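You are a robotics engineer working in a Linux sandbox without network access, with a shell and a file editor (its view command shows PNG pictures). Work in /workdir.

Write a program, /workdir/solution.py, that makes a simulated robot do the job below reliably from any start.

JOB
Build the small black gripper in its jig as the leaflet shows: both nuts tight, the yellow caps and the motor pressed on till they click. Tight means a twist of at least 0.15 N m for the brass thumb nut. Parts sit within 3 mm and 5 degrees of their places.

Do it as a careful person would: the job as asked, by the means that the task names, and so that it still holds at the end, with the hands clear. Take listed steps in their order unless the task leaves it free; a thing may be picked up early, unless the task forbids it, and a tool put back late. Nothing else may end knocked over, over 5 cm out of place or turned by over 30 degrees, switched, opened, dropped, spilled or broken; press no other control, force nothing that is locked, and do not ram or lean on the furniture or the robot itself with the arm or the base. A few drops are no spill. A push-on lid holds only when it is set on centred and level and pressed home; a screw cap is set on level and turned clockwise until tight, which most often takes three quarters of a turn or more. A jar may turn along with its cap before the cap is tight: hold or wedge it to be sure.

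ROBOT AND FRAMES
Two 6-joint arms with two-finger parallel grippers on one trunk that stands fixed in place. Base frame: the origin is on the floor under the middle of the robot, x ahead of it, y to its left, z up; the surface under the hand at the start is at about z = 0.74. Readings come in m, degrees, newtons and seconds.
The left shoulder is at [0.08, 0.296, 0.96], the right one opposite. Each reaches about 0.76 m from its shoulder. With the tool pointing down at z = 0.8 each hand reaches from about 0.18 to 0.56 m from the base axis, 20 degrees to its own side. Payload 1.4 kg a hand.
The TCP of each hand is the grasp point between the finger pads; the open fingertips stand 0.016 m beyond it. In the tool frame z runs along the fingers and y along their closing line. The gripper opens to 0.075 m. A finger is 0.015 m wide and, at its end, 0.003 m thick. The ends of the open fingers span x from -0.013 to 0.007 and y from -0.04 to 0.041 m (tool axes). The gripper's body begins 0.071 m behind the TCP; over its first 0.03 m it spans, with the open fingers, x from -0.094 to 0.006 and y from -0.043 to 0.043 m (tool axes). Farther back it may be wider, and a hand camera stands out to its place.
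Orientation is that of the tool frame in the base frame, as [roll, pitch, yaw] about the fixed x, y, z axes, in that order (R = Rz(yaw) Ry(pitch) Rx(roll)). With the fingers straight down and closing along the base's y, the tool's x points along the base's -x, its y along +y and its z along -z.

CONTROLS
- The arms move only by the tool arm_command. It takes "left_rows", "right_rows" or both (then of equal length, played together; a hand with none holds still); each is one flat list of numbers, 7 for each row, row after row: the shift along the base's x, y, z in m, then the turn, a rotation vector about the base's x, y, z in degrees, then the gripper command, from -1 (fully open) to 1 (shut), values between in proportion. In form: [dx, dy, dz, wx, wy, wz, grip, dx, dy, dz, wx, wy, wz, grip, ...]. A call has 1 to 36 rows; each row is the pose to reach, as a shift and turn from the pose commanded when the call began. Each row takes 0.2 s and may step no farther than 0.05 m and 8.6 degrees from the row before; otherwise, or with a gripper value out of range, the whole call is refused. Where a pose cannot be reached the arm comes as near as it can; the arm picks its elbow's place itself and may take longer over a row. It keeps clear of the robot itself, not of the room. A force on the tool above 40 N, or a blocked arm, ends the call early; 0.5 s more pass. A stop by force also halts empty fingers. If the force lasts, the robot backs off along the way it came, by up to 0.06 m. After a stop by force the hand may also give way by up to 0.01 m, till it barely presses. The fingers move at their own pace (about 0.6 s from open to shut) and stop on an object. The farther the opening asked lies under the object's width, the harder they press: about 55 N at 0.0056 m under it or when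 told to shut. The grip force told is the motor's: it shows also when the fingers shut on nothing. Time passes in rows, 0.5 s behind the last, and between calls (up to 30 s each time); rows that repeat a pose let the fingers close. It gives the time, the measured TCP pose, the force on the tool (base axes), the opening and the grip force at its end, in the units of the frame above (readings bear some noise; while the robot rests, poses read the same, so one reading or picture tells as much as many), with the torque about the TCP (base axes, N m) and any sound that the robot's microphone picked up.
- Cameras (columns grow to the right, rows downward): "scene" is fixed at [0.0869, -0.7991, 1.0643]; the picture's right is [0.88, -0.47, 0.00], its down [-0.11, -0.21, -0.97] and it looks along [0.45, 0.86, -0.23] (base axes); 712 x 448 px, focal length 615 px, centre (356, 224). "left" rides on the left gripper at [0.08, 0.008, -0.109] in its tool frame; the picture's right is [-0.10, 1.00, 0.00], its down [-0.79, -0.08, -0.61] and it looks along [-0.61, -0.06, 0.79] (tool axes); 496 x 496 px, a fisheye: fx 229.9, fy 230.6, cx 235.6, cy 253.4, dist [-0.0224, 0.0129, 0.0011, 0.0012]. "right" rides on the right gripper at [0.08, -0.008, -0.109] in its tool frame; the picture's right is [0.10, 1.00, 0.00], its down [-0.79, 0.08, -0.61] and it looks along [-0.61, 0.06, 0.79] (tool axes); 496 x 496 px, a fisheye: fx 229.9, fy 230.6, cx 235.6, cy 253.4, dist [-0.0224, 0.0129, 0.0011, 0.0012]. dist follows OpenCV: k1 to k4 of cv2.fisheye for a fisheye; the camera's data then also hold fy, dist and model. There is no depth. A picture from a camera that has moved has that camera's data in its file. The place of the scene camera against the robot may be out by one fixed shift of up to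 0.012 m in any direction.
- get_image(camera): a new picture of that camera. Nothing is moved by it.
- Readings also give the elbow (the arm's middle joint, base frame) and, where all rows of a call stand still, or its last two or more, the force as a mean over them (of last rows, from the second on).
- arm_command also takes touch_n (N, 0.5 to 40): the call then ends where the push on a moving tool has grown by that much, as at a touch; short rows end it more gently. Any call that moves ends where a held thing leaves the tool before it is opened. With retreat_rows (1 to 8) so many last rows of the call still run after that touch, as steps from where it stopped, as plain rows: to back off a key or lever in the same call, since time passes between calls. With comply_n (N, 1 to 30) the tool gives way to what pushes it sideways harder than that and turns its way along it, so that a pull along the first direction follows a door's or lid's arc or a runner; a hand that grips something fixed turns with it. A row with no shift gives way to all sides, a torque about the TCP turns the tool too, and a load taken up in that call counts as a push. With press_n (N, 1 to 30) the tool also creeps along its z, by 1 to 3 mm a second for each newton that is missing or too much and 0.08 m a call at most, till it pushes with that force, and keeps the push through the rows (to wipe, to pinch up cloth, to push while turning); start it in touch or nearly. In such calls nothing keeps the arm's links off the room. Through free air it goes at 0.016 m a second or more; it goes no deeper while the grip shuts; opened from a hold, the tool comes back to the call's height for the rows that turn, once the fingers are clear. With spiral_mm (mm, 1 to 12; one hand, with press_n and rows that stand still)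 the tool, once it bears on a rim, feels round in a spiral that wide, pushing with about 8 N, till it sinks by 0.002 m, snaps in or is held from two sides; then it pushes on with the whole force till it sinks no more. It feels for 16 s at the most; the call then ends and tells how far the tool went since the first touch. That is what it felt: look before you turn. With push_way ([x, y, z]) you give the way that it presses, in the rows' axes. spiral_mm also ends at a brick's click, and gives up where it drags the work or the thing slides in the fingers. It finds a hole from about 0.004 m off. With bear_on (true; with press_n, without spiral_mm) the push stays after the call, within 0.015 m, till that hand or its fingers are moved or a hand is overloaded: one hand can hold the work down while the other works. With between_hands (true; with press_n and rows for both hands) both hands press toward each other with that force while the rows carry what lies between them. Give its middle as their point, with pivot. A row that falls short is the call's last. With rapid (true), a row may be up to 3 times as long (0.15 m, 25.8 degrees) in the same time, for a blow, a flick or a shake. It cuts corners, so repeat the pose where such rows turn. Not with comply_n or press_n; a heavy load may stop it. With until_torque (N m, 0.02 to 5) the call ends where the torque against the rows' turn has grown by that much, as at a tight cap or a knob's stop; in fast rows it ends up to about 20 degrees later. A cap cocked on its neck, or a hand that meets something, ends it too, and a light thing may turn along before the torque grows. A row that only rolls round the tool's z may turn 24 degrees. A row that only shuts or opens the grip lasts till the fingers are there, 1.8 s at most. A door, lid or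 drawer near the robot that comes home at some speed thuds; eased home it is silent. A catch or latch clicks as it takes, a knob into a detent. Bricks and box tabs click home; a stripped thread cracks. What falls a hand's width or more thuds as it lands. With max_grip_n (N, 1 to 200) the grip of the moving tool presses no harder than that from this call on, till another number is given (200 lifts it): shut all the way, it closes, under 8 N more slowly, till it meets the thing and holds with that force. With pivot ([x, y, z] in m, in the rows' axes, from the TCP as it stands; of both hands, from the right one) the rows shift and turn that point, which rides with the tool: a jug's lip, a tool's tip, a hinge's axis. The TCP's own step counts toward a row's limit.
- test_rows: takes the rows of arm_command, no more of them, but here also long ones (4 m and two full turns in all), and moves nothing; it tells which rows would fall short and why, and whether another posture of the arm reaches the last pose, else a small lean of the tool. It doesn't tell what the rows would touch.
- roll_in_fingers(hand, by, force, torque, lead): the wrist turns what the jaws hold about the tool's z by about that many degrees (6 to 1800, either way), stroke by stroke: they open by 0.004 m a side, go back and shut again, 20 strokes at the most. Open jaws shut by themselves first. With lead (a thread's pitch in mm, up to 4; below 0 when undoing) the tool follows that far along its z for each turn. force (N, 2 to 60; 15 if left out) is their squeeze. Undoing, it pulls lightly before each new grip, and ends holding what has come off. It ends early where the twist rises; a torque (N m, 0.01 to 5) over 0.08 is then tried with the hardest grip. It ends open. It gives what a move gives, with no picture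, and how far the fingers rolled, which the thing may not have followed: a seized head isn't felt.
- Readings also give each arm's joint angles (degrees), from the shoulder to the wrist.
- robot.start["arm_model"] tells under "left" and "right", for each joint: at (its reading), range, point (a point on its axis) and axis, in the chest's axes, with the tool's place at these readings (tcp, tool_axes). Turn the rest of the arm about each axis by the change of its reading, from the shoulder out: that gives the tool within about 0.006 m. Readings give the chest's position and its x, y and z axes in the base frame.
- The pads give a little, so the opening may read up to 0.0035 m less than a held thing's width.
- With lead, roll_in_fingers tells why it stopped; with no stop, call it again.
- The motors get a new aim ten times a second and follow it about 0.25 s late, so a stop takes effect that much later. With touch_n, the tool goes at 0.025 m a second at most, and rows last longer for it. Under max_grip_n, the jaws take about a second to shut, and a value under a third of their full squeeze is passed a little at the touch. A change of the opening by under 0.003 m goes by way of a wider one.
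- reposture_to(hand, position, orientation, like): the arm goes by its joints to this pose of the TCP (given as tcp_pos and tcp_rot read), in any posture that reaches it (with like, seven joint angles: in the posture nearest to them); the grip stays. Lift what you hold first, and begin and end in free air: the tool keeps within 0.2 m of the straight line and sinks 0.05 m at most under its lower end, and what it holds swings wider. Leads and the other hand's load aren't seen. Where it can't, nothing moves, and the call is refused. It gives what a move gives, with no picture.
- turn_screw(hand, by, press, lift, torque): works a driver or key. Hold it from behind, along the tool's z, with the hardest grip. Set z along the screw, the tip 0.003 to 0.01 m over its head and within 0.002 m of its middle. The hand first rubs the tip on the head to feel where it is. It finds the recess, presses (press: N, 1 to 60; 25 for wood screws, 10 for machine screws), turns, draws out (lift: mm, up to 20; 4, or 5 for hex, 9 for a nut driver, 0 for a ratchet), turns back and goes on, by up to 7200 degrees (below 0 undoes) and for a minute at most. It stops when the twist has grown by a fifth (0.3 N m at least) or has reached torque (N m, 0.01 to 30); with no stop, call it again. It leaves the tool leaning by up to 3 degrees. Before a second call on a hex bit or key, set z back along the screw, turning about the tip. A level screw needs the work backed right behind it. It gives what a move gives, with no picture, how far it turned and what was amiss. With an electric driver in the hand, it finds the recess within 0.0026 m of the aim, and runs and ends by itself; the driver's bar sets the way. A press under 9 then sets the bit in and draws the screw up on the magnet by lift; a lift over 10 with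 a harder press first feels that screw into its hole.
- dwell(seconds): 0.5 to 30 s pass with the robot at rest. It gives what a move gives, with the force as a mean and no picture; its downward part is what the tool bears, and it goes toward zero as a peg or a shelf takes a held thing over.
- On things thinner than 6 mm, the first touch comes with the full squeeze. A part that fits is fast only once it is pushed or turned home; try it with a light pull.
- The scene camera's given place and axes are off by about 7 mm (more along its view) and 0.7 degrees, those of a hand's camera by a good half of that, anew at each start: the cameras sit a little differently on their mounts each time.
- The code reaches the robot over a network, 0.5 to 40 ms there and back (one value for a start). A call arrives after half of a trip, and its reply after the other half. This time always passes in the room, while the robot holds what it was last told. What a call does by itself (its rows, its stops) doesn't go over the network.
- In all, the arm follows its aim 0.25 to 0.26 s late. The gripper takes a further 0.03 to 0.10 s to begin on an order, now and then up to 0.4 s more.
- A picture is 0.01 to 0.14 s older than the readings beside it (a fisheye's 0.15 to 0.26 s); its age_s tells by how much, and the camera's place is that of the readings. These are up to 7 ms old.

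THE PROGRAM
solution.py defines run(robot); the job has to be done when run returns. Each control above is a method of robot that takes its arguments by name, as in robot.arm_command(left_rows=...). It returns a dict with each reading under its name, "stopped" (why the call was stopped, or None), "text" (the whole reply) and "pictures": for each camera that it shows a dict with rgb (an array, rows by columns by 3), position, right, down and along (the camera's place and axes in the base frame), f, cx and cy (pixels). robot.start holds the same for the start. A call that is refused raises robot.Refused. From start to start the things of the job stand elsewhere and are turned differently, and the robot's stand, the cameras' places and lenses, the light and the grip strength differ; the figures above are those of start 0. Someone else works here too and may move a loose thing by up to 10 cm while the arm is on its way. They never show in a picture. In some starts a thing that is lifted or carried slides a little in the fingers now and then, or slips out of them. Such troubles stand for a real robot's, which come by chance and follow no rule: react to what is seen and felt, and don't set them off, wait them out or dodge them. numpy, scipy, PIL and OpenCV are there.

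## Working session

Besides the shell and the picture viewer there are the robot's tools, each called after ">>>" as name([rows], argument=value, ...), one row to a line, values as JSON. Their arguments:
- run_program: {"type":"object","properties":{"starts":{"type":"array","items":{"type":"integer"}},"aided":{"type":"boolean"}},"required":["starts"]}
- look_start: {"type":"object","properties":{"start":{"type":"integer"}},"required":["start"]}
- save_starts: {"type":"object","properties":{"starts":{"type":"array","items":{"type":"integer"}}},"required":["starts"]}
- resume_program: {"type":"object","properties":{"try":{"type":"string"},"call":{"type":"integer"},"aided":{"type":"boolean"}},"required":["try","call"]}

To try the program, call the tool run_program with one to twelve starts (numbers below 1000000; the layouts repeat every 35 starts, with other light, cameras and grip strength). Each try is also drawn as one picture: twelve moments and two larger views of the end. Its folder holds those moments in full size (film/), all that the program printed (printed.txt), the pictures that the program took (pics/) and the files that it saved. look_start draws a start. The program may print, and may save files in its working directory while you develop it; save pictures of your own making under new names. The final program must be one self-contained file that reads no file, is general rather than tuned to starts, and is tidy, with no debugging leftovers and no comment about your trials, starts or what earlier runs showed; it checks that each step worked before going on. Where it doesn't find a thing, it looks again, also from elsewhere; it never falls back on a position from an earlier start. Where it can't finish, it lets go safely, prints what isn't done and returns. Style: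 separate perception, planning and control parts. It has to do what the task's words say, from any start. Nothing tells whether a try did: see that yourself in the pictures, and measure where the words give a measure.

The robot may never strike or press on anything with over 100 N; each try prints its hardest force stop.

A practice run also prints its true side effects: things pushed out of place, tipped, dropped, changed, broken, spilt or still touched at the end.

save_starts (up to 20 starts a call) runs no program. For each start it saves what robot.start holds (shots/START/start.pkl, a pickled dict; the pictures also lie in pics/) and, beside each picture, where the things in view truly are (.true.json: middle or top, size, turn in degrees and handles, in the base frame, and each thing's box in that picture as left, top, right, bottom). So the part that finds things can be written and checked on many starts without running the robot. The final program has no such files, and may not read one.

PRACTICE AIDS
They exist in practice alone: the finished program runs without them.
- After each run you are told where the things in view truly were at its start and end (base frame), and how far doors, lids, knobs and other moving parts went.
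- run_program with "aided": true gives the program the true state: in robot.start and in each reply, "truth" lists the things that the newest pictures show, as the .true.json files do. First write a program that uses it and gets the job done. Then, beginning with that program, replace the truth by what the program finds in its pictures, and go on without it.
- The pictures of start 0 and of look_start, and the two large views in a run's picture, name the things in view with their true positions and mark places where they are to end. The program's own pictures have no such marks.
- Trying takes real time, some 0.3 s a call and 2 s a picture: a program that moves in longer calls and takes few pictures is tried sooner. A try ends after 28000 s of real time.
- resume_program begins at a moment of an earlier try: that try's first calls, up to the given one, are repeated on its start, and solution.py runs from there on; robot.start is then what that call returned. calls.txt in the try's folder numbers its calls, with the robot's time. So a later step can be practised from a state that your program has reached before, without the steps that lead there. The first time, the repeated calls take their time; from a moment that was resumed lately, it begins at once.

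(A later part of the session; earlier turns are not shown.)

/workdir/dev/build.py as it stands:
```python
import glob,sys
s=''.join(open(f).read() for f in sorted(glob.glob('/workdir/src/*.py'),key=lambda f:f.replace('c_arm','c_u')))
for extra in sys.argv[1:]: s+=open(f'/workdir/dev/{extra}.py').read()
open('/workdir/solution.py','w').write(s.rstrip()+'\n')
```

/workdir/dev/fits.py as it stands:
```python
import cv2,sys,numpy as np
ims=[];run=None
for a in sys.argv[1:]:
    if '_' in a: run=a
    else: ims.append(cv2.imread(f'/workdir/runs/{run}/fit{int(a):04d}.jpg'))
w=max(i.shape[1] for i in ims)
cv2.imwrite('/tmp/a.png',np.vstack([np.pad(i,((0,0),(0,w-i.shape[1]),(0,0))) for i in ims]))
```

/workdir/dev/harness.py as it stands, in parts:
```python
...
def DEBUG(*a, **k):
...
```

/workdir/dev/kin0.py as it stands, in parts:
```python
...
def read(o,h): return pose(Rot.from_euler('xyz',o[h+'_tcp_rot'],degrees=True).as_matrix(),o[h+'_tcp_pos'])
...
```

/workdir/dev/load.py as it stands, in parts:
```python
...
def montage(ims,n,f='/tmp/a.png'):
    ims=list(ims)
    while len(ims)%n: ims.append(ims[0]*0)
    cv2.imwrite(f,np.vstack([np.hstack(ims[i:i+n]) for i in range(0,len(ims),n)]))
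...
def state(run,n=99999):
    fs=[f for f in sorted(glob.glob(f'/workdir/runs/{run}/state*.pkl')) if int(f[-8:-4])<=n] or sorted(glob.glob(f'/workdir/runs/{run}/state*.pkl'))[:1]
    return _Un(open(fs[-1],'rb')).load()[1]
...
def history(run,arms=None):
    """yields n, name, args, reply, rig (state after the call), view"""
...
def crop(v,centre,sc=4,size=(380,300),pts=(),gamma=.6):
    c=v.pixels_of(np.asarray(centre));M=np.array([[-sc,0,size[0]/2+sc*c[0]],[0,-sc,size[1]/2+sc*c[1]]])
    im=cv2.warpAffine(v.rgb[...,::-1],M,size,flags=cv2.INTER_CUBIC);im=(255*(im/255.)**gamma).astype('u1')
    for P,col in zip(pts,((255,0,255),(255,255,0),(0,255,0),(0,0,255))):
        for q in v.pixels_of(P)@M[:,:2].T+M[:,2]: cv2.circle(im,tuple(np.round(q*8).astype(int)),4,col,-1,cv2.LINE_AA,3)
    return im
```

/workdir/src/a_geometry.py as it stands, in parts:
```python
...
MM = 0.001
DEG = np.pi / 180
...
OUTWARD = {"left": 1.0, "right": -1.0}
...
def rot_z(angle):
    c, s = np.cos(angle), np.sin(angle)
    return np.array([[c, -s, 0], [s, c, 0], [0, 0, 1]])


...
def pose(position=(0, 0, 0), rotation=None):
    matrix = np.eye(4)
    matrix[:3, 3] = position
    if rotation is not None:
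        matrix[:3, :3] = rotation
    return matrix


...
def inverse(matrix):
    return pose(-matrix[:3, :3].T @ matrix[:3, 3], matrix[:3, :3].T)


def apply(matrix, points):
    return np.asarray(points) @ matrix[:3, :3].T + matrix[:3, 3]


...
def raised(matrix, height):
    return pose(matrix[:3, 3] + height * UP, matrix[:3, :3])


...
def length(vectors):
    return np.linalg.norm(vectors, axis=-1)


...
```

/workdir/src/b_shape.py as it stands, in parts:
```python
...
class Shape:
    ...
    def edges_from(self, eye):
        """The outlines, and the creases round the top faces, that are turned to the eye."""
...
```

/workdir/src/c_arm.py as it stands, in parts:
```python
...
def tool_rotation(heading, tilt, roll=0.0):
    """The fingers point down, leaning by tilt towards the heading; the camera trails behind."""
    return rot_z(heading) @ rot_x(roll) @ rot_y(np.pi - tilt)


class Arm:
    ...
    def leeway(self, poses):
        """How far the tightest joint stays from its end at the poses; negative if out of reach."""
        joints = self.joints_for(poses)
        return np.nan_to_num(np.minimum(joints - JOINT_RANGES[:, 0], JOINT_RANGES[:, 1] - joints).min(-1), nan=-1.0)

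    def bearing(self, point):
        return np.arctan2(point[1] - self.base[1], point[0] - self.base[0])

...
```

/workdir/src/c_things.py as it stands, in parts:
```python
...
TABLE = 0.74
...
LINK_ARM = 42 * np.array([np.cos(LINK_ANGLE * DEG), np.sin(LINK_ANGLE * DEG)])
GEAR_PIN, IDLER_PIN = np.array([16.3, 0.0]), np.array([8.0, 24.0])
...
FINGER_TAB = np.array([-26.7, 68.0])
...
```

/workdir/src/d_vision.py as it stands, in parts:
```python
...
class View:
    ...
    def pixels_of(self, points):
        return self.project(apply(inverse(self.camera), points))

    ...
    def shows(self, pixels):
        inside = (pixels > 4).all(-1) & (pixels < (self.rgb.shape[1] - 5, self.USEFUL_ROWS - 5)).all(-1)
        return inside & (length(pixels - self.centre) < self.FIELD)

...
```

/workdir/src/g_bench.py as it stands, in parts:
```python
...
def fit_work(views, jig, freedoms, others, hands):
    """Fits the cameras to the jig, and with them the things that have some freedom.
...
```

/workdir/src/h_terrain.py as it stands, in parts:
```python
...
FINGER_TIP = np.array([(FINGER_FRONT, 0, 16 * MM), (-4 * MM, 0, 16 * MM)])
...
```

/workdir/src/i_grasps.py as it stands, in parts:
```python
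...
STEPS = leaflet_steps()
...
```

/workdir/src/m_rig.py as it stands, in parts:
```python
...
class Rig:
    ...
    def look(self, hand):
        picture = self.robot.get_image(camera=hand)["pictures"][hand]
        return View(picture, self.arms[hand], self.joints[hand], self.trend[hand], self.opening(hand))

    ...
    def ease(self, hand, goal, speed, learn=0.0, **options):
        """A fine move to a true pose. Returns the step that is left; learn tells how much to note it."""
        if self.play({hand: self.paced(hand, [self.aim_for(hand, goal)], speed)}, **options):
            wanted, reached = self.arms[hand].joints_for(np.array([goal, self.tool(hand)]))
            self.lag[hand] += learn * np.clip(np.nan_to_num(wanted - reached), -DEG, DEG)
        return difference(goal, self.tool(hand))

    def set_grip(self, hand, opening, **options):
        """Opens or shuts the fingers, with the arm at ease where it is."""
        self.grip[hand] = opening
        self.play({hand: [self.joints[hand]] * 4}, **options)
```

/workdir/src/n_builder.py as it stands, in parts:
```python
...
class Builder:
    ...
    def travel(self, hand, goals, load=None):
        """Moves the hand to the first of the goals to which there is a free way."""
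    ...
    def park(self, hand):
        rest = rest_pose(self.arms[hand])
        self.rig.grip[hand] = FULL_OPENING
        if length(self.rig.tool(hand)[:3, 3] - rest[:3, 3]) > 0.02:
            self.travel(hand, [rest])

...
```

View /workdir/start0/pics/000_scene.png

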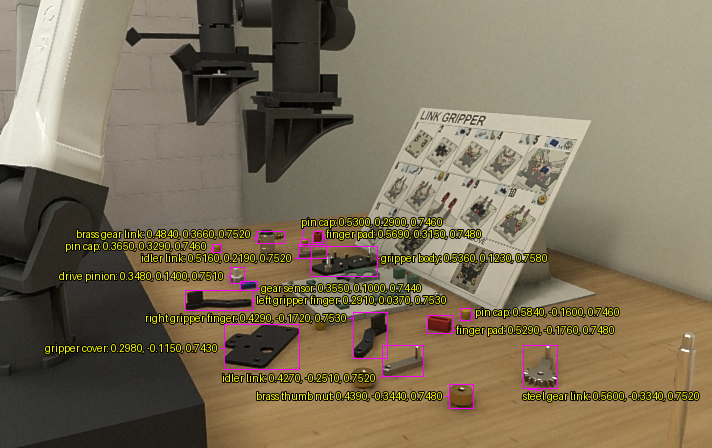

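```bash
cd /workdir; dev/lg 011_start36 221 249; echo; dev/lg 011_start36 358 600
```

```text
221 SAVED right idler link t=355
221 == sensor left 24.00 17.00 True 1.71
224 hover [-.6 -1.3 -2.7 0 0 .1] .70
225 down [1.3 -.1 2.2 0 -.2 .1] [-2.3 -.6 1.6]
226 down [-.7 -.3 -.8 0 .1 .1] [-6.5 -1.3 1.2]
227 down [.4 .2 -6.5 0 -.2 0] [.8 -.2 2.6]
228 shut 23.20 [.3 0 -4.5 0 -.1 0] -4.57
229 lifted 23.20
234 watch [3.2 -.2 -4.3 -.1 -3.7 0] .43 seat [-.4 1.5 0]
235 near [2.5 1.1 1.5 -.3 -.2 .3] 23.20
237 watch [7.3 -.6 -8.0 0 -7.1 0] .33 seat [-.3 1.7 0]
238 near [-.4 -1.4 .8 -.2 .2 .1]
239 in [-.2 .2 -.5 .1 -.1 .1] height -.55 [-1.3 1.4 .6]
240 in [-1.4 1.0 -1.9 .2 .2 -.3] height -1.15 [.7 -.3 .3]
242 watch [4.7 -.5 -5.4 .1 -8.7 -.2] .30 seat [-.2 1.6 0]
242 held at [-.7 -.6 2.0 -.2 -1.9 0]
248 seated [.7 -1.6 .1 .6 0 -.4] .33 seat [-.2 1.3 0]
249 SAVED sensor t=396
249 == pinion left 8.00 .00 True 1.61

358 SAVED right finger t=572
358 == left idler cap left 14.00 24.00 True 1.29
361 hover [3.1 -1.6 -3.0 0 0 0] .63
362 down [-.7 1.0 -1.3 .2 .1 -.2] [.4 -.4 1.1]
363 down [.6 -.7 .7 -.2 -.1 0] [-.4 1.7 .4]
364 down [.7 -1.0 -7.1 -.3 -.2 0] [.5 -2.9 2.9]
365 shut 12.70 [-.3 .6 -5.1 0 .1 -.1] -3.99
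366 lifted 12.70
371 watch [-2.3 -.1 .5 0 3.6 0] .36 seat [-.4 .3 0]
372 near [1.9 -.1 3.0 -.6 -.7 .2] 12.70
374 watch [-2.7 .2 .5 -.1 7.2 0] .30 seat [-.4 .3 0]
375 near [.8 .5 -.1 -.1 -.4 0]
375 SAVED above left idler cap t=602
376 in [-.4 -.4 -1.8 .3 .3 -.1] height 3.81 [-1.3 1.0 1.5]
377 in [-.4 0 -5.8 .3 .2 -.1] height 2.75 [-2.5 1.6 3.3]
379 watch [-2.8 .2 -.2 -.2 11.2 0] .34 seat [.1 .6 0]
379 held at [.9 .9 2.7 3.3 1.2 .1]
385 seated [.7 .5 2.5 0 -.5 -.2] .64 seat [.1 .2 0]
386 SAVED left idler cap t=615
386 == left gear cap left 14.00 17.00 True 1.09
389 hover [1.6 -.2 -3.1 0 0 0] .72
390 down [.7 .2 .3 -.1 .2 0] [.3 .2 .3]
391 down [2.9 .2 .8 0 -.8 -.1] [-2.3 -.6 1.6]
392 down [3.0 .4 -8.6 .1 -.8 0] [-4.5 .6 17.2]
393 shut 12.70 [2.7 .5 -7.1 .1 -.8 -.1] -6.92
394 lifted 12.70
399 watch [2.0 -.2 -4.0 0 -.6 0] .21 seat [0 .5 0]
400 near [2.1 -1.0 1.1 -.2 -.6 .2] 12.70
402 watch [3.0 -.5 -4.9 0 .1 0] .26 seat [0 .5 0]
403 near [0 .6 1.2 .1 0 .1]
403 SAVED above left gear cap t=642
404 in [-.2 .8 -3.0 .1 .3 .1] height 5.03 [1.1 -.4 1.4]
405 dither [-2.0 2.2 -2.0 .4 .6 -.1] height 4.04 [.1 -1.2 .4]
406 in [-2.7 2.3 -2.8 .5 .9 -.1] height -.21 [-.4 0 .5]
408 watch [3.9 -.6 -5.8 0 .4 0] .25 seat [-.2 -.1 0]
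408 held at [3.6 -4.0 -1.7 -.2 -.5 -.1]
412 [t=659] left hand out of reach, approached as far as the arm can: row 4 (row 4: the arm would meet the other arm; short by .006 m and 0 degrees)
414 seated [-.7 -.1 2.4 .9 -.2 0] .68 seat [-.1 .2 0]
415 SAVED left gear cap t=660
415 == right idler cap right 14.00 17.00 True 1.09
418 hover [2.4 -.1 -3.2 0 0 0] .75
419 down [.3 -.3 -.4 -.1 .2 -.2] [-.2 -.5 .4]
420 down [2.1 -.2 1.0 .1 -.4 .1] [-2.2 0 -.1]
421 down [2.4 -.6 -7.9 .1 -.5 .1] [-2.7 .6 6.2]
422 shut 12.70 [2.4 -.1 -6.2 .2 -.6 .2] -5.89
423 lifted 12.70
428 watch [2.0 .3 -3.5 0 -3.2 0] .29 seat [0 .5 0]
429 near [-.2 -1.0 .4 .1 .2 -.3] 12.70
431 watch [3.2 .4 -4.2 0 -4.2 0] .36 seat [-.1 .5 0]
432 near [-.5 -.5 -.6 .1 0 .2]
432 SAVED above right idler cap t=689
433 in [-.1 -.8 -3.6 -.1 .1 .1] height 5.56 [-.9 -.4 .8]
434 dither [-.2 -.3 -3.4 -.4 .3 0] height 5.37 [0 -.6 .2]
436 watch [3.4 .5 -4.7 .1 -3.5 0] .42 seat [-.2 .1 0]
436 held at [1.8 -1.3 4.8 .2 .5 -.2]
442 seated [2.2 2.0 -3.6 -.6 .4 0] .14 seat [-.3 .1 0]
443 SAVED right idler cap t=704
443 == right gear cap left 14.00 30.00 True 1.54
446 hover [3.7 .2 -3.2 0 0 0] .69
447 down [-.7 .2 -7.9 -.3 .8 0] [-3.1 -.1 1.4]
448 down [1.0 .6 -2.2 -.2 .2 .1] [-.1 -.5 .7]
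449 down [1.3 .5 -8.2 -.2 -.1 .1] [-4.9 .3 5.1]
450 shut 12.70 [1.7 .6 -7.0 -.2 .2 .1] -6.09
451 lifted 12.70
456 watch [6.3 -.1 -1.8 .1 3.4 0] .25 seat [-.2 1.0 0]
457 near [-.2 -.2 -.7 -.4 -.1 .1] 12.70
459 watch [5.9 -.2 -1.6 .1 3.8 0] .09 seat [-.1 1.0 0]
460 near [1.0 -1.0 -.8 0 .1 -.1]
460 SAVED above right gear cap t=735
461 in [-1.0 .9 -4.0 .1 .5 -.1] height 6.03 [-1.0 .6 .3]
462 dither [-.2 .4 -1.7 0 .3 0] height 3.72 [.6 -1.2 2.0]
463 in [-.2 .8 -4.3 0 .3 0] height 1.32 [-.9 1.0 1.2]
465 watch [12.5 -1.0 1.6 .3 6.6 0] .20 seat [.1 .9 0]
465 held at [5.4 -3.6 4.6 .8 2.3 -.1]
471 seated [-1.8 4.3 4.5 -.2 -.9 -.1] .25 seat [-.1 .9 0]
472 SAVED right gear cap t=754
472 == left pad left 15.00 35.00 True 1.82
475 hover [.5 -4.2 -1.3 0 0 .9] .60
476 down [-.9 -2.4 -7.0 .4 .7 .1] [0 .3 1.2]
477 down [.6 .6 -1.7 .3 .4 -.3] [-.3 -.3 1.2]
478 down [2.1 1.3 -5.8 .2 -.2 0] [-3.1 .2 3.9]
479 shut 14.30 [4.1 1.3 -4.9 .4 -.2 -.1] -3.25
480 lifted 14.30
485 watch [-3.4 -.3 .4 -.1 .6 .7] .51 seat [.1 .4 0]
486 near [2.1 2.4 -1.0 -.2 -.1 .2] 13.90
488 watch [-3.5 -.3 .4 -.2 .6 1.2] .51 seat [.1 .7 0]
489 near [1.4 -.1 .2 -.2 0 .1]
490 in [-.9 .3 -7.0 .1 .4 0] height 18.01 [-.7 .1 2.3]
491 dither [-.5 .4 -6.2 .1 .2 -.1] height 17.18 [-1.8 .3 1.9]
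493 watch [-3.3 -.1 .2 -.2 .1 1.6] .49 seat [.1 1.9 0]
493 held at [.6 .4 17.6 -.2 -.7 .5]
496 watch [-3.5 -.1 .4 -.3 .6 2.0] .54 seat [.1 1.5 0]
497 near [-.7 -.9 -1.7 -.1 .2 -.3] 13.90
499 watch [-3.6 0 .4 -.3 .2 2.1] .54 seat [.1 1.7 0]
500 near [.2 -.7 -.4 -.2 .1 0]
501 in [-.8 0 -7.0 .1 .4 -.1] height 17.99 [-.9 .3 2.1]
502 dither [-.4 -.3 -6.2 -.1 .3 -.1] height 17.19 [1.0 -.5 3.4]
504 watch [-3.4 .1 .3 -.4 .1 2.2] .53 seat [-.1 1.4 0]
504 held at [.8 0 17.4 0 -.4 .1]
507 watch [-3.5 .1 .4 -.5 .4 2.3] .57 seat [0 1.6 0]
508 near [-.6 -.2 -.3 0 .1 -.2] 13.90
510 watch [-3.5 .1 .4 -.5 .3 2.4] .54 seat [.1 1.6 0]
511 near [1.0 -1.2 .7 -.1 -.1 .1]
512 in [-.1 -.4 -7.3 0 .1 0] height 18.26 [-2.2 .9 .5]
513 dither [-3.0 1.0 -7.4 .2 .7 -.1] height 18.36 [-.5 .5 1.2]
515 watch [-3.2 .1 .2 -.6 -.3 2.5] .52 seat [0 1.9 0]
515 held at [3.9 -.8 18.7 -.4 -1.4 .2]
518 watch [-3.3 .2 .3 -.6 .2 2.5] .54 seat [-.1 1.4 0]
519 near [-.4 -.1 -2.1 .1 0 -.1] 13.90
521 watch [-3.5 .2 .4 -.6 .5 2.5] .58 seat [-.1 1.4 0]
522 near [-.2 -.9 0 0 .1 -.2]
523 in [-.9 .5 -6.8 .1 .2 .1] height 17.82 [-.4 -.2 3.5]
524 dither [-1.0 -.4 -6.2 0 .4 -.1] height 17.25 [-1.8 2.1 1.9]
526 watch [-3.4 .2 .3 -.7 .2 2.4] .54 seat [.2 1.8 0]
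526 held at [.2 -.2 17.4 0 -.6 0]
527 Traceback (most recent call last):
```

```bash
cd /workdir; python dev/fits.py 011_start36 237 374 402 459 488
```

```text
(no output)
```

View /tmp/a.png

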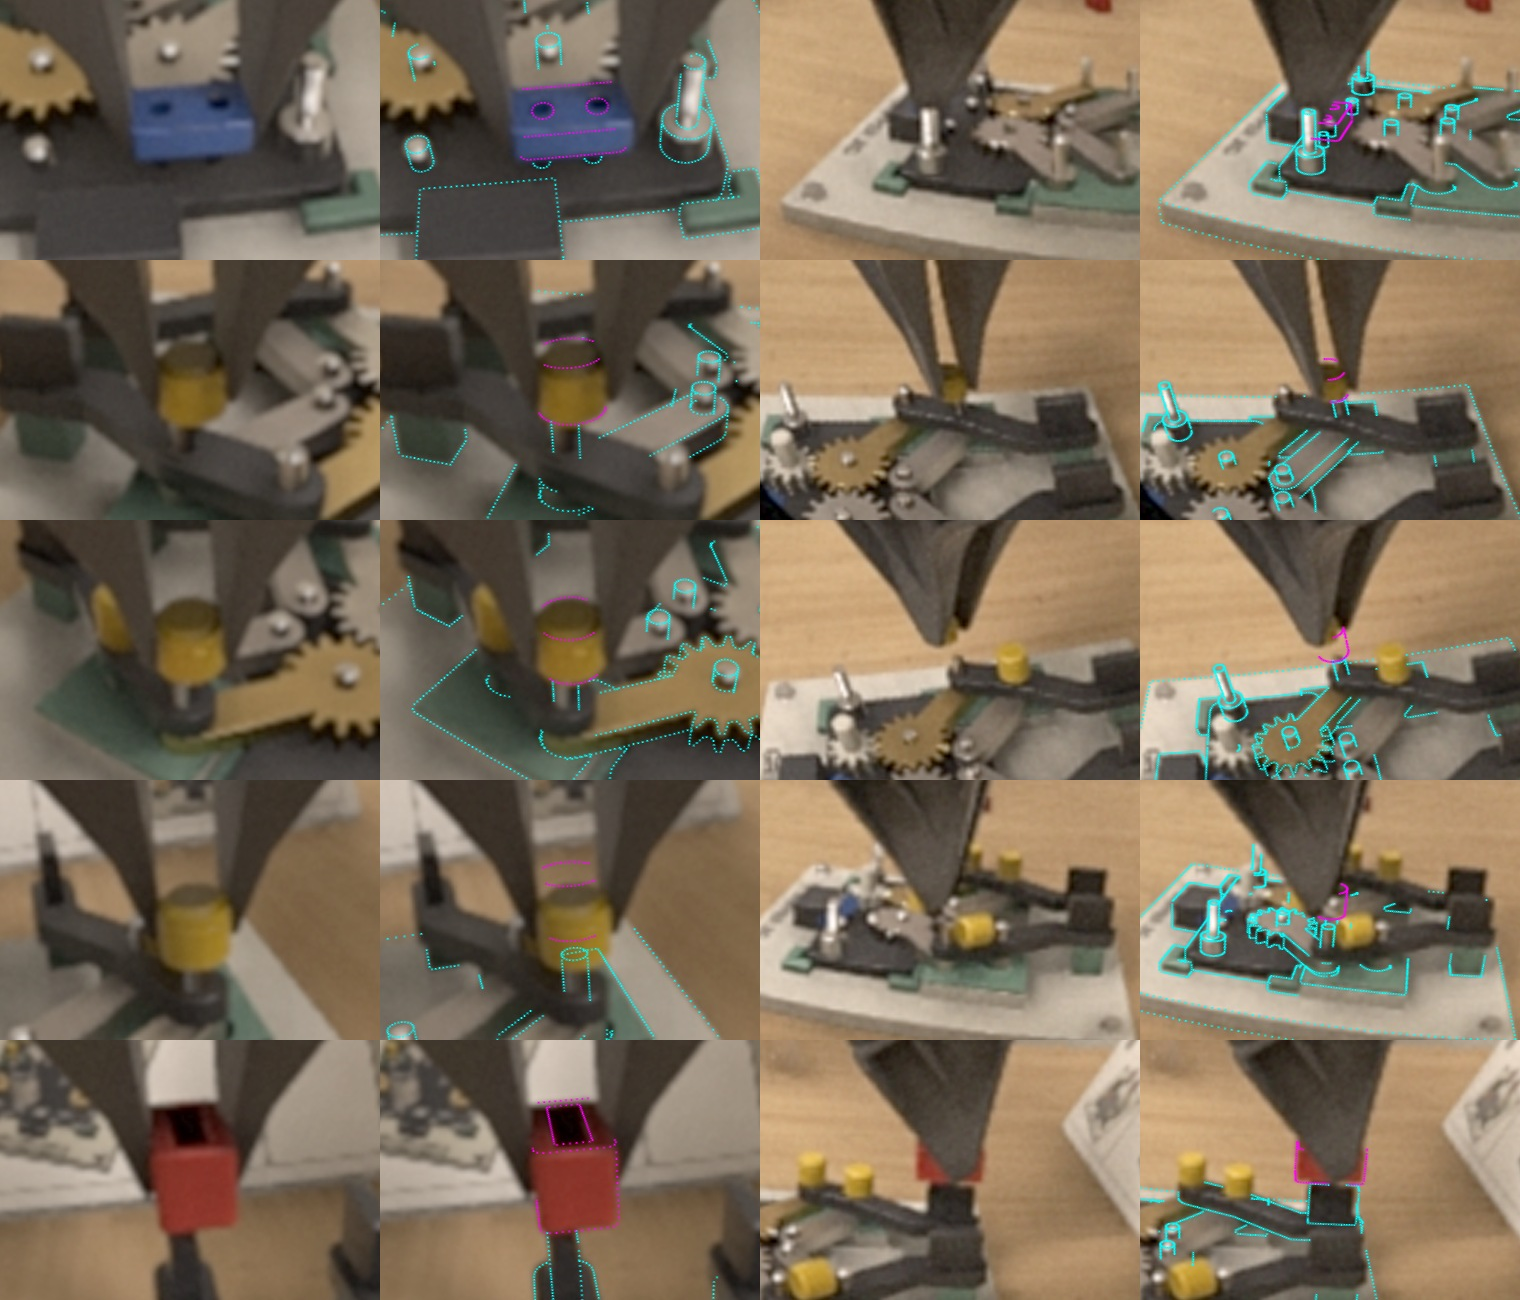

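```bash
cd /workdir; python - <<'E'
import json,glob
d=json.load(open(glob.glob('shots/0/pics/*scene*.true.json')[0]))
for t in d['things'][:6]: print(t)
print(d.keys())
E
cat dev/fitparts.py | head -60; ls pics | head -30; du -sh runs
```

```text
{'name': 'gripper body', 'centre': [0.536, 0.123, 0.758], 'size': [0.11, 0.093, 0.035], 'yaw': 13.0, 'tilt': 0, 'foot_top_z': [0.74, 0.775], 'box': [311, 246, 377, 276]}
{'name': 'brass gear link', 'centre': [0.484, 0.366, 0.752], 'size': [0.066, 0.035, 0.024], 'yaw': -152.0, 'tilt': 0, 'foot_top_z': [0.74, 0.764], 'box': [257, 231, 284, 243]}
{'name': 'idler link', 'centre': [0.516, 0.219, 0.752], 'size': [0.055, 0.013, 0.024], 'yaw': 177.0, 'tilt': 0, 'foot_top_z': [0.74, 0.764], 'box': [298, 244, 326, 258]}
{'name': 'left gripper finger', 'centre': [0.291, 0.037, 0.753], 'size': [0.042, 0.09, 0.025], 'yaw': 92.0, 'tilt': 0, 'foot_top_z': [0.74, 0.765], 'box': [185, 290, 252, 310]}
{'name': 'finger pad', 'centre': [0.569, 0.315, 0.748], 'size': [0.015, 0.03, 0.016], 'yaw': 148.0, 'tilt': 0, 'foot_top_z': [0.74, 0.756], 'box': [313, 231, 322, 242]}
{'name': 'steel gear link', 'centre': [0.56, -0.334, 0.752], 'size': [0.066, 0.035, 0.024], 'yaw': 36.0, 'tilt': 0, 'foot_top_z': [0.74, 0.764], 'box': [523, 345, 557, 388]}
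dict_keys(['time_s', 'things'])
exec(open('fitkin.py').read().split("for h in HANDS")[0])
KIN={h:pickle.load(open(f'/tmp/kin_{h}.pkl','rb')) for h in HANDS}
def cam(i):
    l=L[i];h=l['hand'];x,M=KIN[h];a=kin0.ik(h,kin0.read(l['read'],h),-5);dn=np.sign(kin0.joints(l['read'],h)-kin0.joints(L[i-1]['read'],h))
    T=kin0.fk(h,a+x[6:12]*DEG+chain(h,a)*x[19:25]*DEG+dn*x[25:31]*DEG);return T@nudged(M,x[12:18]*U),T
def pin(c,d,z0,z1,m='metal'): return Solid(m,z0,z1,circle(c,d),spacing=0.8)
def plate(p): return rounded([(-p['w'],p['y0']),(p['w'],p['y0']),(p['w'],p['y1']),(p['nw'],p['y1']),(p['nw'],p['y2']),(-p['nw'],p['y2']),(-p['nw'],p['y1']),(-p['w'],p['y1'])],[p['r']]*3+[0,p['r2'],p['r2'],0,p['r']])
def body(p):
    S=[Solid('black',0,p['t'],plate(p)),Solid('black',0,p['th'],box(-p['tw'],p['ty0'],p['tw'],p['ty1']))]
    R=[pin((p['gx'],0),p['d'],p['t'],p['gh']),pin((p['ix'],p['iy']),p['d'],p['t'],p['ih']),pin((p['sx'],p['sy']),p['cd'],p['t'],p['ch']),pin((p['sx'],p['sy']),p['sd'],p['ch'],p['sh'])]
    return S+R+[s.mirror() for s in R]+[pin((p['px'],p['py']),p['pd'],p['t'],p['ph']),pin((p['ax'],p['ay']),p['ad'],p['t'],p['ah']),pin((p['bx'],p['ay']),p['ad'],p['t'],p['ah'])]
def cover(p): return [Solid('black',0,p['t'],plate(p),[circle((s*p[a],p[b]),p[d]) for s in(-1,1) for a,b,d in(('gx','gy','gd'),('ix','iy','id'),('sx','sy','sd'))]+[circle((p['px'],p['py']),p['pd'])])]
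def idler(p): return [Solid('metal',0,p['t'],np.vstack([arc((0,0),p['r'],90,270),arc((p['L'],0),p['r'],-90,90)]),[circle((0,0),p['hd'])]),pin((p['L'],0),p['d'],p['t'],p['h'])]
def gear(p):
    g=teeth(16,p['root'],p['tip'],p['fw'],p['tw'],p['ph']);a=np.arctan2(g[:,1],g[:,0])%(2*np.pi);g=g[np.argsort(a)];g=g[(g[:,0]<0)|(abs(g[:,1])>7)]
    return [Solid('metal',0,p['t'],np.vstack([g,[(12,-p['r'])],arc((p['L'],0),p['r'],-90,90),[(12,p['r'])]]),[circle((0,0),p['hd'])]),pin((p['L'],0),p['d'],p['t'],p['h'])]
def pinion(p): return [Solid('white',0,p['t'],teeth(10,p['root'],p['tip'],p['fw'],p['tw'],p['ph']),spacing=0.8),pin((0,0),p['d'],p['t'],p['h'],'white')]
def finger(p):
    P=np.array([(0,0),(p['x1'],p['y1']),(p['x2'],p['y2']),(p['x3'],p['y3'])]);d=unit(np.diff(P,axis=0));an=np.arctan2(d[:,1],d[:,0])/DEG;n=np.c_[d[:,1],-d[:,0]];r=[p['r0'],p['r1'],p['r2']]
    X=lambda i,s:P[i]+np.linalg.solve(n[i-1:i+1],s*np.array(r[i-1:i+1]))
    o=np.vstack([arc(P[0],r[0],an[0]+90,an[0]+270),X(1,1),X(2,1),arc(P[3],r[2],an[2]-90,an[2]+90),X(2,-1),X(1,-1)])
    return [Solid('black',0,p['t'],o,[circle(P[0],p['hd']),circle(P[1],p['hd'])]),Solid('black',p['t'],p['h'],box(p['tx0'],p['ty0'],p['tx1'],p['ty1']))]
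def pad(p): return [Solid('red',0,p['h'],box(-p['w'],-p['l'],p['w'],p['l'],p['r']),[box(p['x0'],p['y0'],p['x1'],p['y1'])])]
def sensor(p): return [Solid('blue',0,p['h'],box(-p['l'],-p['w'],p['l'],p['w'],p['r']),[circle((p['x0'],p['y']),p['d']),circle((p['x1'],p['y']),p['d'])],0.8)]
def cap(p): return [pin((0,0),p['d'],0,p['h'],'yellow')]
def nut(p): return [Solid('metal',0,p['h'],circle((0,0),p['d']),[circle((0,0),p['hd'])])]
def motor(p): return [pin((0,0),p['d'],0,p['h']),pin((0,0),p['d2'],p['h'],p['h2'],'black')]
PL=dict(w=55,y0=-41,y1=13,y2=33,nw=16,r=6,r2=6,gx=16,ix=8,iy=24,sx=46,sy=-31,px=-16,py=-26)
FP=dict(x1=-8,y1=24,x2=-27,y2=53,x3=-27,y3=77,r0=7,r1=6.5,r2=6.5,t=7,h=25,hd=7,tx0=-30,tx1=-24,ty0=58,ty1=79)
GP=dict(t=7,r=6.5,L=42,hd=7,d=6,h=24,root=13.3,tip=17.5,fw=3.2,tw=1,ph=0)
MODELS={'body':(body,dict(PL,t=8,th=18,tw=14,ty0=-60,ty1=-43,d=6,gh=21,ih=21,cd=12,ch=17,sd=6,sh=35,pd=5,ph=17,ax=14,bx=26,ay=-29,ad=4,ah=14),[0]),
'cover':(cover,dict(PL,t=6,gy=0,gd=8,id=8,sd=8,pd=18),[11]),'idler':(idler,dict(t=7,r=6.5,L=42,hd=7,d=6,h=24),[2,6]),
'brass':(gear,dict(GP),[1]),'steel':(gear,dict(GP),[5]),'pinion':(pinion,dict(t=7,root=7.3,tip=11.5,fw=3.2,tw=1,ph=0,d=9,h=22),[9]),
'rfinger':(finger,FP,[7]),'lfinger':(lambda p:[s.mirror() for s in finger(p)],FP,[3]),'pad':(pad,dict(h=16,w=7.5,l=15,r=2,x0=-3.5,x1=3.5,y0=-11,y1=11),[4,8]),
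'sensor':(sensor,dict(h=8,l=12,w=7,r=1.5,x0=-6,x1=6,y=0,d=5),[10]),'cap':(cap,dict(d=14,h=13),[13,15]),'nut':(nut,dict(d=24,h=16,hd=7),[14]),'motor':(motor,dict(d=24,h=45,d2=23,h2=52),[16])}
HH=hand_hulls(0.075,0.003);ims=[]
for name in sys.argv[1:]:
    fn,p,ks=MODELS[name];S=Shape(fn(p));obs=[]
    for k in ks:
        I=[i for i,l in enumerate(L) if l['tag'].startswith('%d '%k)]
        t=L[I[0]]['truth'][k] if k<16 else dict(centre=[0.595,0.235,0],yaw=0)
        P=flat_pose(*t['centre'][:2],0.74,t['yaw']*DEG)@pose(-S.middle*[1,1,0]);C=[cam(i) for i in I];V=[View(L[i]['pic']) for i in I]
        mk=lambda S:[Sighting(v,S,lambda x,c=c:inverse(c)@nudged(P,x),[(HH,inverse(c)@T)]) for v,(c,T) in zip(V,C)]
        sg=mk(S);x,sc=sweep(sg,np.zeros(6),lattice((.008,.001),(.008,.001),(.002,.002),None,None,None))
        if 'root' in p:
            r=[sweep(mk(Shape(fn(dict(p,ph=ph)))),x,lattice((.001,.0005),(.001,.0005),None,None,None,None),0.6)[1] for ph in range(0,36,2)];p['ph']=2*np.argmax(r);S=Shape(fn(p));sg=mk(S)
        x,_=align(sg,[.01,.01,.003,1e-5,1e-5,.02],x);print(name,'offset',x/U)
        for v,(c,T) in zip(V,C): obs.append(dict(view=v,T0=inverse(c)@nudged(P,x),x=np.zeros(6),spread=np.r_[[.0007]*3,[.2*DEG]*3],blk=[(HH,inverse(c)@T)]))
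    import io,contextlib;f=io.StringIO()
    with contextlib.redirect_stdout(f): p=fit_params(fn,p,[k for k in p if k not in ('gy',)],obs,8,reach=(4,3),psig=1.5)
    print('  ',*f.getvalue().split('\n')[-3:])
    for o in obs[-6::2]: ims.append(draw(o['view'],[o['sg']],int(np.clip(0.17/S.radius,3,9)),400))
montage(ims,3 if len(ims)<10 else 6)
1.6G	runs
```

```bash
cd /workdir; for r in 009_start0 009_start36 009_start50 011_start0 011_start36 011_start41 011_start50 011_start52; do awk -v r=$r '$2=="=="{l=$3" "$4" "$5; w=$(NF-3)} $2=="shut"{print w, $3}' runs/$r/log.txt; done | sort -n | awk '{a[$1]=a[$1]" "$2} END{for(k in a) print k":"a[k]}' | sort -n
```

```text
5.80: 12.10 4.60 4.60 4.70 4.70 4.70 4.70 4.70 4.80 4.80 4.90 4.90
8.00: 0.00 7.30 7.70 7.70
13.00: 11.90 12.00 12.00 12.00 12.00 12.00 12.00 12.10 12.10 12.10 12.10 12.10 12.10 12.20 12.40
14.00: 12.50 12.50 12.50 12.60 12.60 12.70 12.70 12.70 12.70 12.70 12.70
14.80: 13.90 14.00 14.00 14.20 14.20 14.20 14.20 14.20 14.30
15.00: 14.30
24.00: 0.00 23.00 23.10 23.10 23.10 23.20
29.00: 29.20 29.30 29.30 29.30 29.40 29.40 29.50 29.50
34.50: 33.80 33.80 33.80 33.80
54.00: 53.30 53.50
```

```bash
cd /workdir; python - <<'E'
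import json,glob,collections
S=collections.defaultdict(collections.Counter)
for f in glob.glob('shots/*/pics/*.true.json'):
    for t in json.load(open(f))['things']: S[t['name']][(tuple(t.get('size',())),tuple(t.get('foot_top_z',())),t['centre'][2])]+=1
for k,v in S.items():
    if sum(v.values())>15: print(k,v.most_common(3))
E
ls runs/011_start41 | grep -v "^fit\|^state"; ls runs/011_start41/pics | tail -5; ls runs/011_start41/film | tail -3
```

```text
gripper body [(((0.11, 0.093, 0.035), (0.74, 0.775), 0.757), 42), (((0.11, 0.093, 0.035), (0.74, 0.775), 0.758), 18)]
brass gear link [(((0.066, 0.035, 0.024), (0.74, 0.764), 0.752), 60)]
idler link [(((0.055, 0.013, 0.024), (0.74, 0.764), 0.752), 120)]
left gripper finger [(((0.042, 0.09, 0.025), (0.74, 0.765), 0.753), 60)]
finger pad [(((0.015, 0.03, 0.016), (0.74, 0.756), 0.748), 120)]
steel gear link [(((0.066, 0.035, 0.024), (0.74, 0.764), 0.752), 60)]
right gripper finger [(((0.042, 0.09, 0.025), (0.74, 0.765), 0.753), 60)]
drive pinion [(((0.023, 0.023, 0.022), (0.74, 0.762), 0.751), 60)]
gear sensor [(((0.024, 0.014, 0.008), (0.74, 0.748), 0.744), 60)]
gripper cover [(((0.11, 0.074, 0.006), (0.74, 0.746), 0.743), 60)]
pin cap [(((0.014, 0.014, 0.013), (0.74, 0.753), 0.746), 180)]
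brass thumb nut [(((0.024, 0.024, 0.016), (0.74, 0.756), 0.748), 60)]
calls.pkl
calls.txt
film
film.png
log.txt
pics
printed.txt
solution.py
590_right.png
594_left.json
594_left.png
595_right.json
595_right.png
09_696s.png
10_772s.png
11_886s.png
```

```bash
cd /workdir; python - <<'E'
from PIL import Image
import glob
for f in sorted(glob.glob('runs/011_start41/film/*'))+['runs/011_start41/film.png']: print(f,Image.open(f).size)
E
cat > /tmp/t.py <<'E'
exec(open('/workdir/dev/load.py').read())
run='011_start41';b=state(run);L=[]
for n,name,k,o,rig,v in history(run):
    if v is not None and n>365:
        for lab in ('left gear cap','right gear cap'):
            c=apply(b.jig.place,STEPS[lab].seat[:3,3]);r=v.camera[:3,3]-c
            if v.shows(v.pixels_of(c)) and v.opening>0.07: L.append((length(r),np.arcsin(r[2]/length(r))/DEG,n,lab,v,c))
L.sort(key=lambda l:l[0]);seen=set();ims=[]
for d,e,n,lab,v,c in L:
    if (round(d,3),lab) in seen: continue
    seen.add((round(d,3),lab));print(n,lab,round(d,3),round(e));ims.append(crop(v,c,6,(760,420)))
montage(ims[:4],2)
E
python /tmp/t.py
```

```text
runs/011_start41/film/00_0s.png (640, 400)
runs/011_start41/film/01_39s.png (640, 400)
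runs/011_start41/film/02_72s.png (640, 400)
runs/011_start41/film/03_109s.png (640, 400)
runs/011_start41/film/04_158s.png (640, 400)
runs/011_start41/film/05_220s.png (640, 400)
runs/011_start41/film/06_275s.png (640, 400)
runs/011_start41/film/07_384s.png (640, 400)
runs/011_start41/film/08_533s.png (640, 400)
runs/011_start41/film/09_696s.png (640, 400)
runs/011_start41/film/10_772s.png (640, 400)
runs/011_start41/film/11_886s.png (640, 400)
runs/011_start41/film.png (1280, 1000)
405 left gear cap 0.251 38
504 left gear cap 0.256 35
493 left gear cap 0.257 35
541 left gear cap 0.269 33
536 left gear cap 0.27 33
509 left gear cap 0.289 21
433 left gear cap 0.303 29
422 left gear cap 0.304 29
504 right gear cap 0.315 28
490 right gear cap 0.316 28
461 left gear cap 0.323 27
541 right gear cap 0.324 27
450 left gear cap 0.324 27
405 right gear cap 0.33 28
394 right gear cap 0.331 28
438 right gear cap 0.343 13
410 right gear cap 0.357 11
410 left gear cap 0.372 10
433 right gear cap 0.375 23
427 right gear cap 0.376 23
509 right gear cap 0.377 16
461 right gear cap 0.395 22
524 left gear cap 0.404 16
481 left gear cap 0.406 14
368 right gear cap 0.41 18
524 right gear cap 0.418 15
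481 right gear cap 0.42 13
368 left gear cap 0.461 16
466 left gear cap 0.53 14
466 right gear cap 0.599 12
```

View /tmp/a.png

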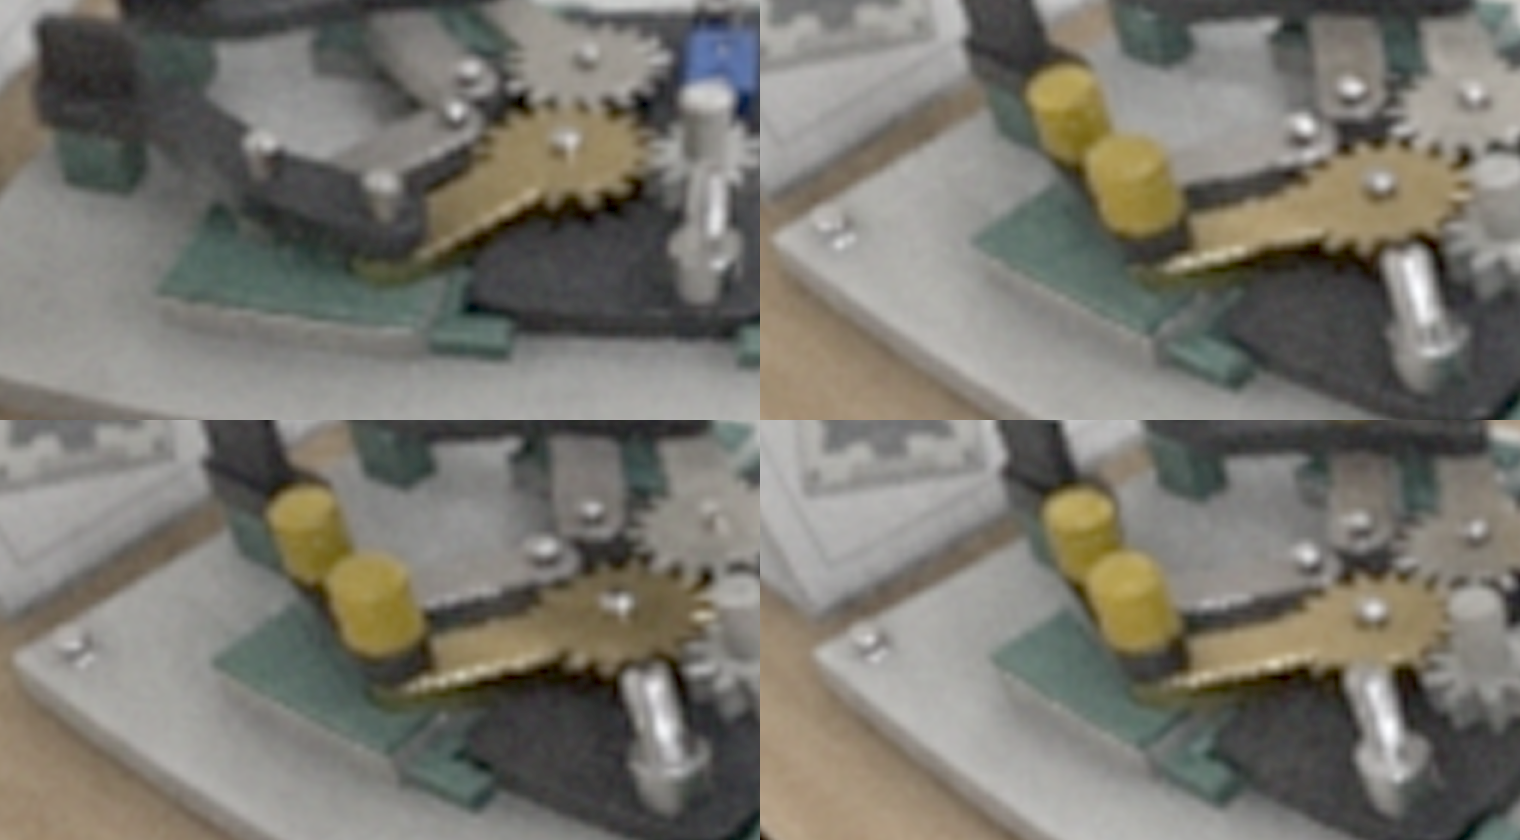

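```bash
cd /workdir; cat > dev/x2.py <<'E'
def experiment(b):
    rig = b.rig; J = b.jig.place
    hand = 'left' if J[1, 3] > 0 else 'right'; arm = b.arms[hand]; s = -OUTWARD[hand]
    b.park('left'); b.park('right')
    # close views
    for target in ((s * 40, 45, 20), (s * 25, -20, 15)):
        c = apply(J, np.array(target) * MM); n = 0
        for az in (-45, -20, 5, 30):
            for tilt, back in ((10, 0.01), (40, -0.01)):
                R = tool_rotation(arm.bearing(c) + az * DEG, tilt * DEG)
                tip = np.r_[c[:2] + 0.035 * rot_z(arm.bearing(c) + az * DEG)[:2, 0], TABLE + 0.062]
                T = pose(tip - R @ FINGER_TIP[1], R)
                if arm.leeway(T) < 4 * DEG: continue
                try: b.travel(hand, [T])
                except Setback: continue
                rig.look(hand); DEBUG('view', target, az, tilt)
    b.park(hand); rig.set_grip(hand, 0.0)
    K, Jn = GEAR_PIN + LINK_ARM, IDLER_PIN + LINK_ARM
    for name, (x, y), z in (('plate', (73, -10), 0), ('body', (46, -8), 8), ('gear', (25, -5), 15), ('bar', GEAR_PIN + LINK_ARM * 0.5, 15), ('plate', (74, 30), 0), ('finger', K + (-17, 38), 22), ('tab', K + FINGER_TAB, 40), ('plate', (55, 85), 0), ('cap', K, 37), ('cap', Jn, 37), ('tail', (0, -52), 16), ('plate', (40, -62), 0)):
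        c = apply(J, np.array([s * x, y, z]) * MM)
        for tilt in (15, 22, 30, 38, 45):
            R = tool_rotation(arm.bearing(c), tilt * DEG); T = pose(c - R @ FINGER_TIP[1], R)
            if min(arm.leeway(T), arm.leeway(raised(T, 0.05))) > 8 * DEG: break
        try: b.travel(hand, [raised(T, 0.06 - z * MM)])
        except Setback: DEBUG('no way', name); continue
        rig.ease(hand, raised(T, 0.015), 0.2, 0.6); rig.ease(hand, raised(T, 0.006), 0.1, 0.4)
        e = rig.ease(hand, raised(T, -0.004), 0.05)
        DEBUG('probe', name, tilt, z, '->', z - 4 - e[2] / MM, e[:2] / MM); rig.look(hand)
        rig.ease(hand, raised(T, 0.06 - z * MM), 0.2)
E
python dev/build.py x2 harness
```

```text
(no output)
```

>>> resume_program(try="011_start41", call=506)

```text
start 41: the program ran to its end; ended at 964 s after 92 calls; force stops 0; side effects: none; picture: runs/012_start41/film.png
truly, at the start (base frame, m): gripper body middle [0.642, 0.105, 0.757], turned -91.0 degrees; brass gear link middle [0.683, 0.255, 0.752], turned 63.0 degrees; idler link middle [0.42, 0.173, 0.752], turned 1.0 degrees; left gripper finger middle [0.645, 0.384, 0.753], turned 58.0 degrees; finger pad middle [0.387, 0.281, 0.748], turned 121.0 degrees; steel gear link middle [0.44, -0.239, 0.752], turned 3.0 degrees; idler link middle [0.393, -0.054, 0.752], turned 134.0 degrees; right gripper finger middle [0.325, -0.266, 0.753], turned 86.0 degrees; finger pad middle [0.401, -0.172, 0.748], turned -94.0 degrees; drive pinion middle [0.561, 0.306, 0.751], turned 39.0 degrees; gear sensor middle [0.56, 0.229, 0.744], turned 96.0 degrees; gripper cover middle [0.602, -0.239, 0.743], turned -144.0 degrees; pin cap middle [0.335, 0.33, 0.746], turned 151.0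 degrees; pin cap middle [0.635, 0.191, 0.746], turned 45.0 degrees; brass thumb nut middle [0.352, -0.325, 0.748], turned -45.0 degrees; pin cap middle [0.578, -0.396, 0.746], turned 49.0 degrees
truly, at the end (base frame, m): gripper body middle [0.567, -0.065, 0.767], turned -90.0 degrees; brass gear link middle [0.591, -0.037, 0.77], turned 51.0 degrees; idler link middle [0.618, -0.041, 0.77], turned 51.0 degrees; left gripper finger middle [0.645, -0.029, 0.779], turned -90.0 degrees; finger pad middle [0.387, 0.281, 0.748], turned 121.0 degrees; steel gear link middle [0.591, -0.093, 0.77], turned -49.0 degrees; idler link middle [0.618, -0.089, 0.77], turned -49.0 degrees; right gripper finger middle [0.646, -0.1, 0.779], turned -91.0 degrees; finger pad middle [0.401, -0.172, 0.748], turned -94.0 degrees; drive pinion middle [0.554, -0.049, 0.769], turned -18.0 degrees; gear sensor middle [0.551, -0.083, 0.762], turned -91.0 degrees; gripper cover middle [0.602, -0.239, 0.743], turned -144.0 degrees; pin cap middle [0.632, -0.105, 0.781], turned 161.0 degrees; pin cap middle [0.635, 0.191, 0.746], turned 45.0 degrees; brass thumb nut middle [0.352, -0.325, 0.748], turned -45.0 degrees; pin cap middle [0.607, -0.016, 0.781], turned 60.0 degrees
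real 148 cpu 1
```

```bash
cd /workdir; dev/lg 012_start41 | grep -v view
cat > /tmp/t.py <<'E'
exec(open('/workdir/dev/load.py').read())
run='012_start41';b=state('011_start41',506);ims=[];V=[]
for n,name,k,o,rig,v in history(run,b.arms):
    if v is not None and v.opening>0.07:
        fit_work([v],b.jig,[],list(b.built.values()),[]);V.append(v)
print(len(V))
for v in (V[0],V[1],V[3]):
    c=apply(b.jig.place,np.array([35,50,20])*MM)
    P=[apply(t.place,t.kind.shape.edges_from(apply(inverse(t.place),v.camera[:3,3])).points) for l,t in b.built.items() if l in('right finger','right gear link','right idler cap')]
    ims+=[crop(v,c,5,(760,420)),crop(v,c,5,(760,420),P)]
montage(ims,2)
E
python /tmp/t.py
```

```text
506 resumed /workdir/runs/011_start41/state0506.pkl .53
530 probe plate 15 0 -> 1.89 [-.4 -.1]
536 probe body 15 8 -> 10.07 [-2.5 -.6]
542 probe gear 22 15 -> 17.82 [.4 .2]
548 probe bar 22 15 -> 18.44 [.2 -.4]
554 probe plate 22 0 -> 3.30 [-1.3 -.4]
558 [t=904] heard: snap
560 probe finger 30 22 -> 27.77 [-8.2 -2.3]
566 probe tab 38 40 -> 45.56 [-2.5 -2.5]
572 probe plate 38 0 -> 5.42 [-1.8 -1.1]
578 probe cap 22 37 -> 34.17 [-.9 .1]
584 probe cap 30 37 -> 38.37 [-.4 -.8]
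590 probe tail 15 16 -> 17.29 [.2 .1]
596 probe plate 15 0 -> 1.98 [.2 -.7]
8
```

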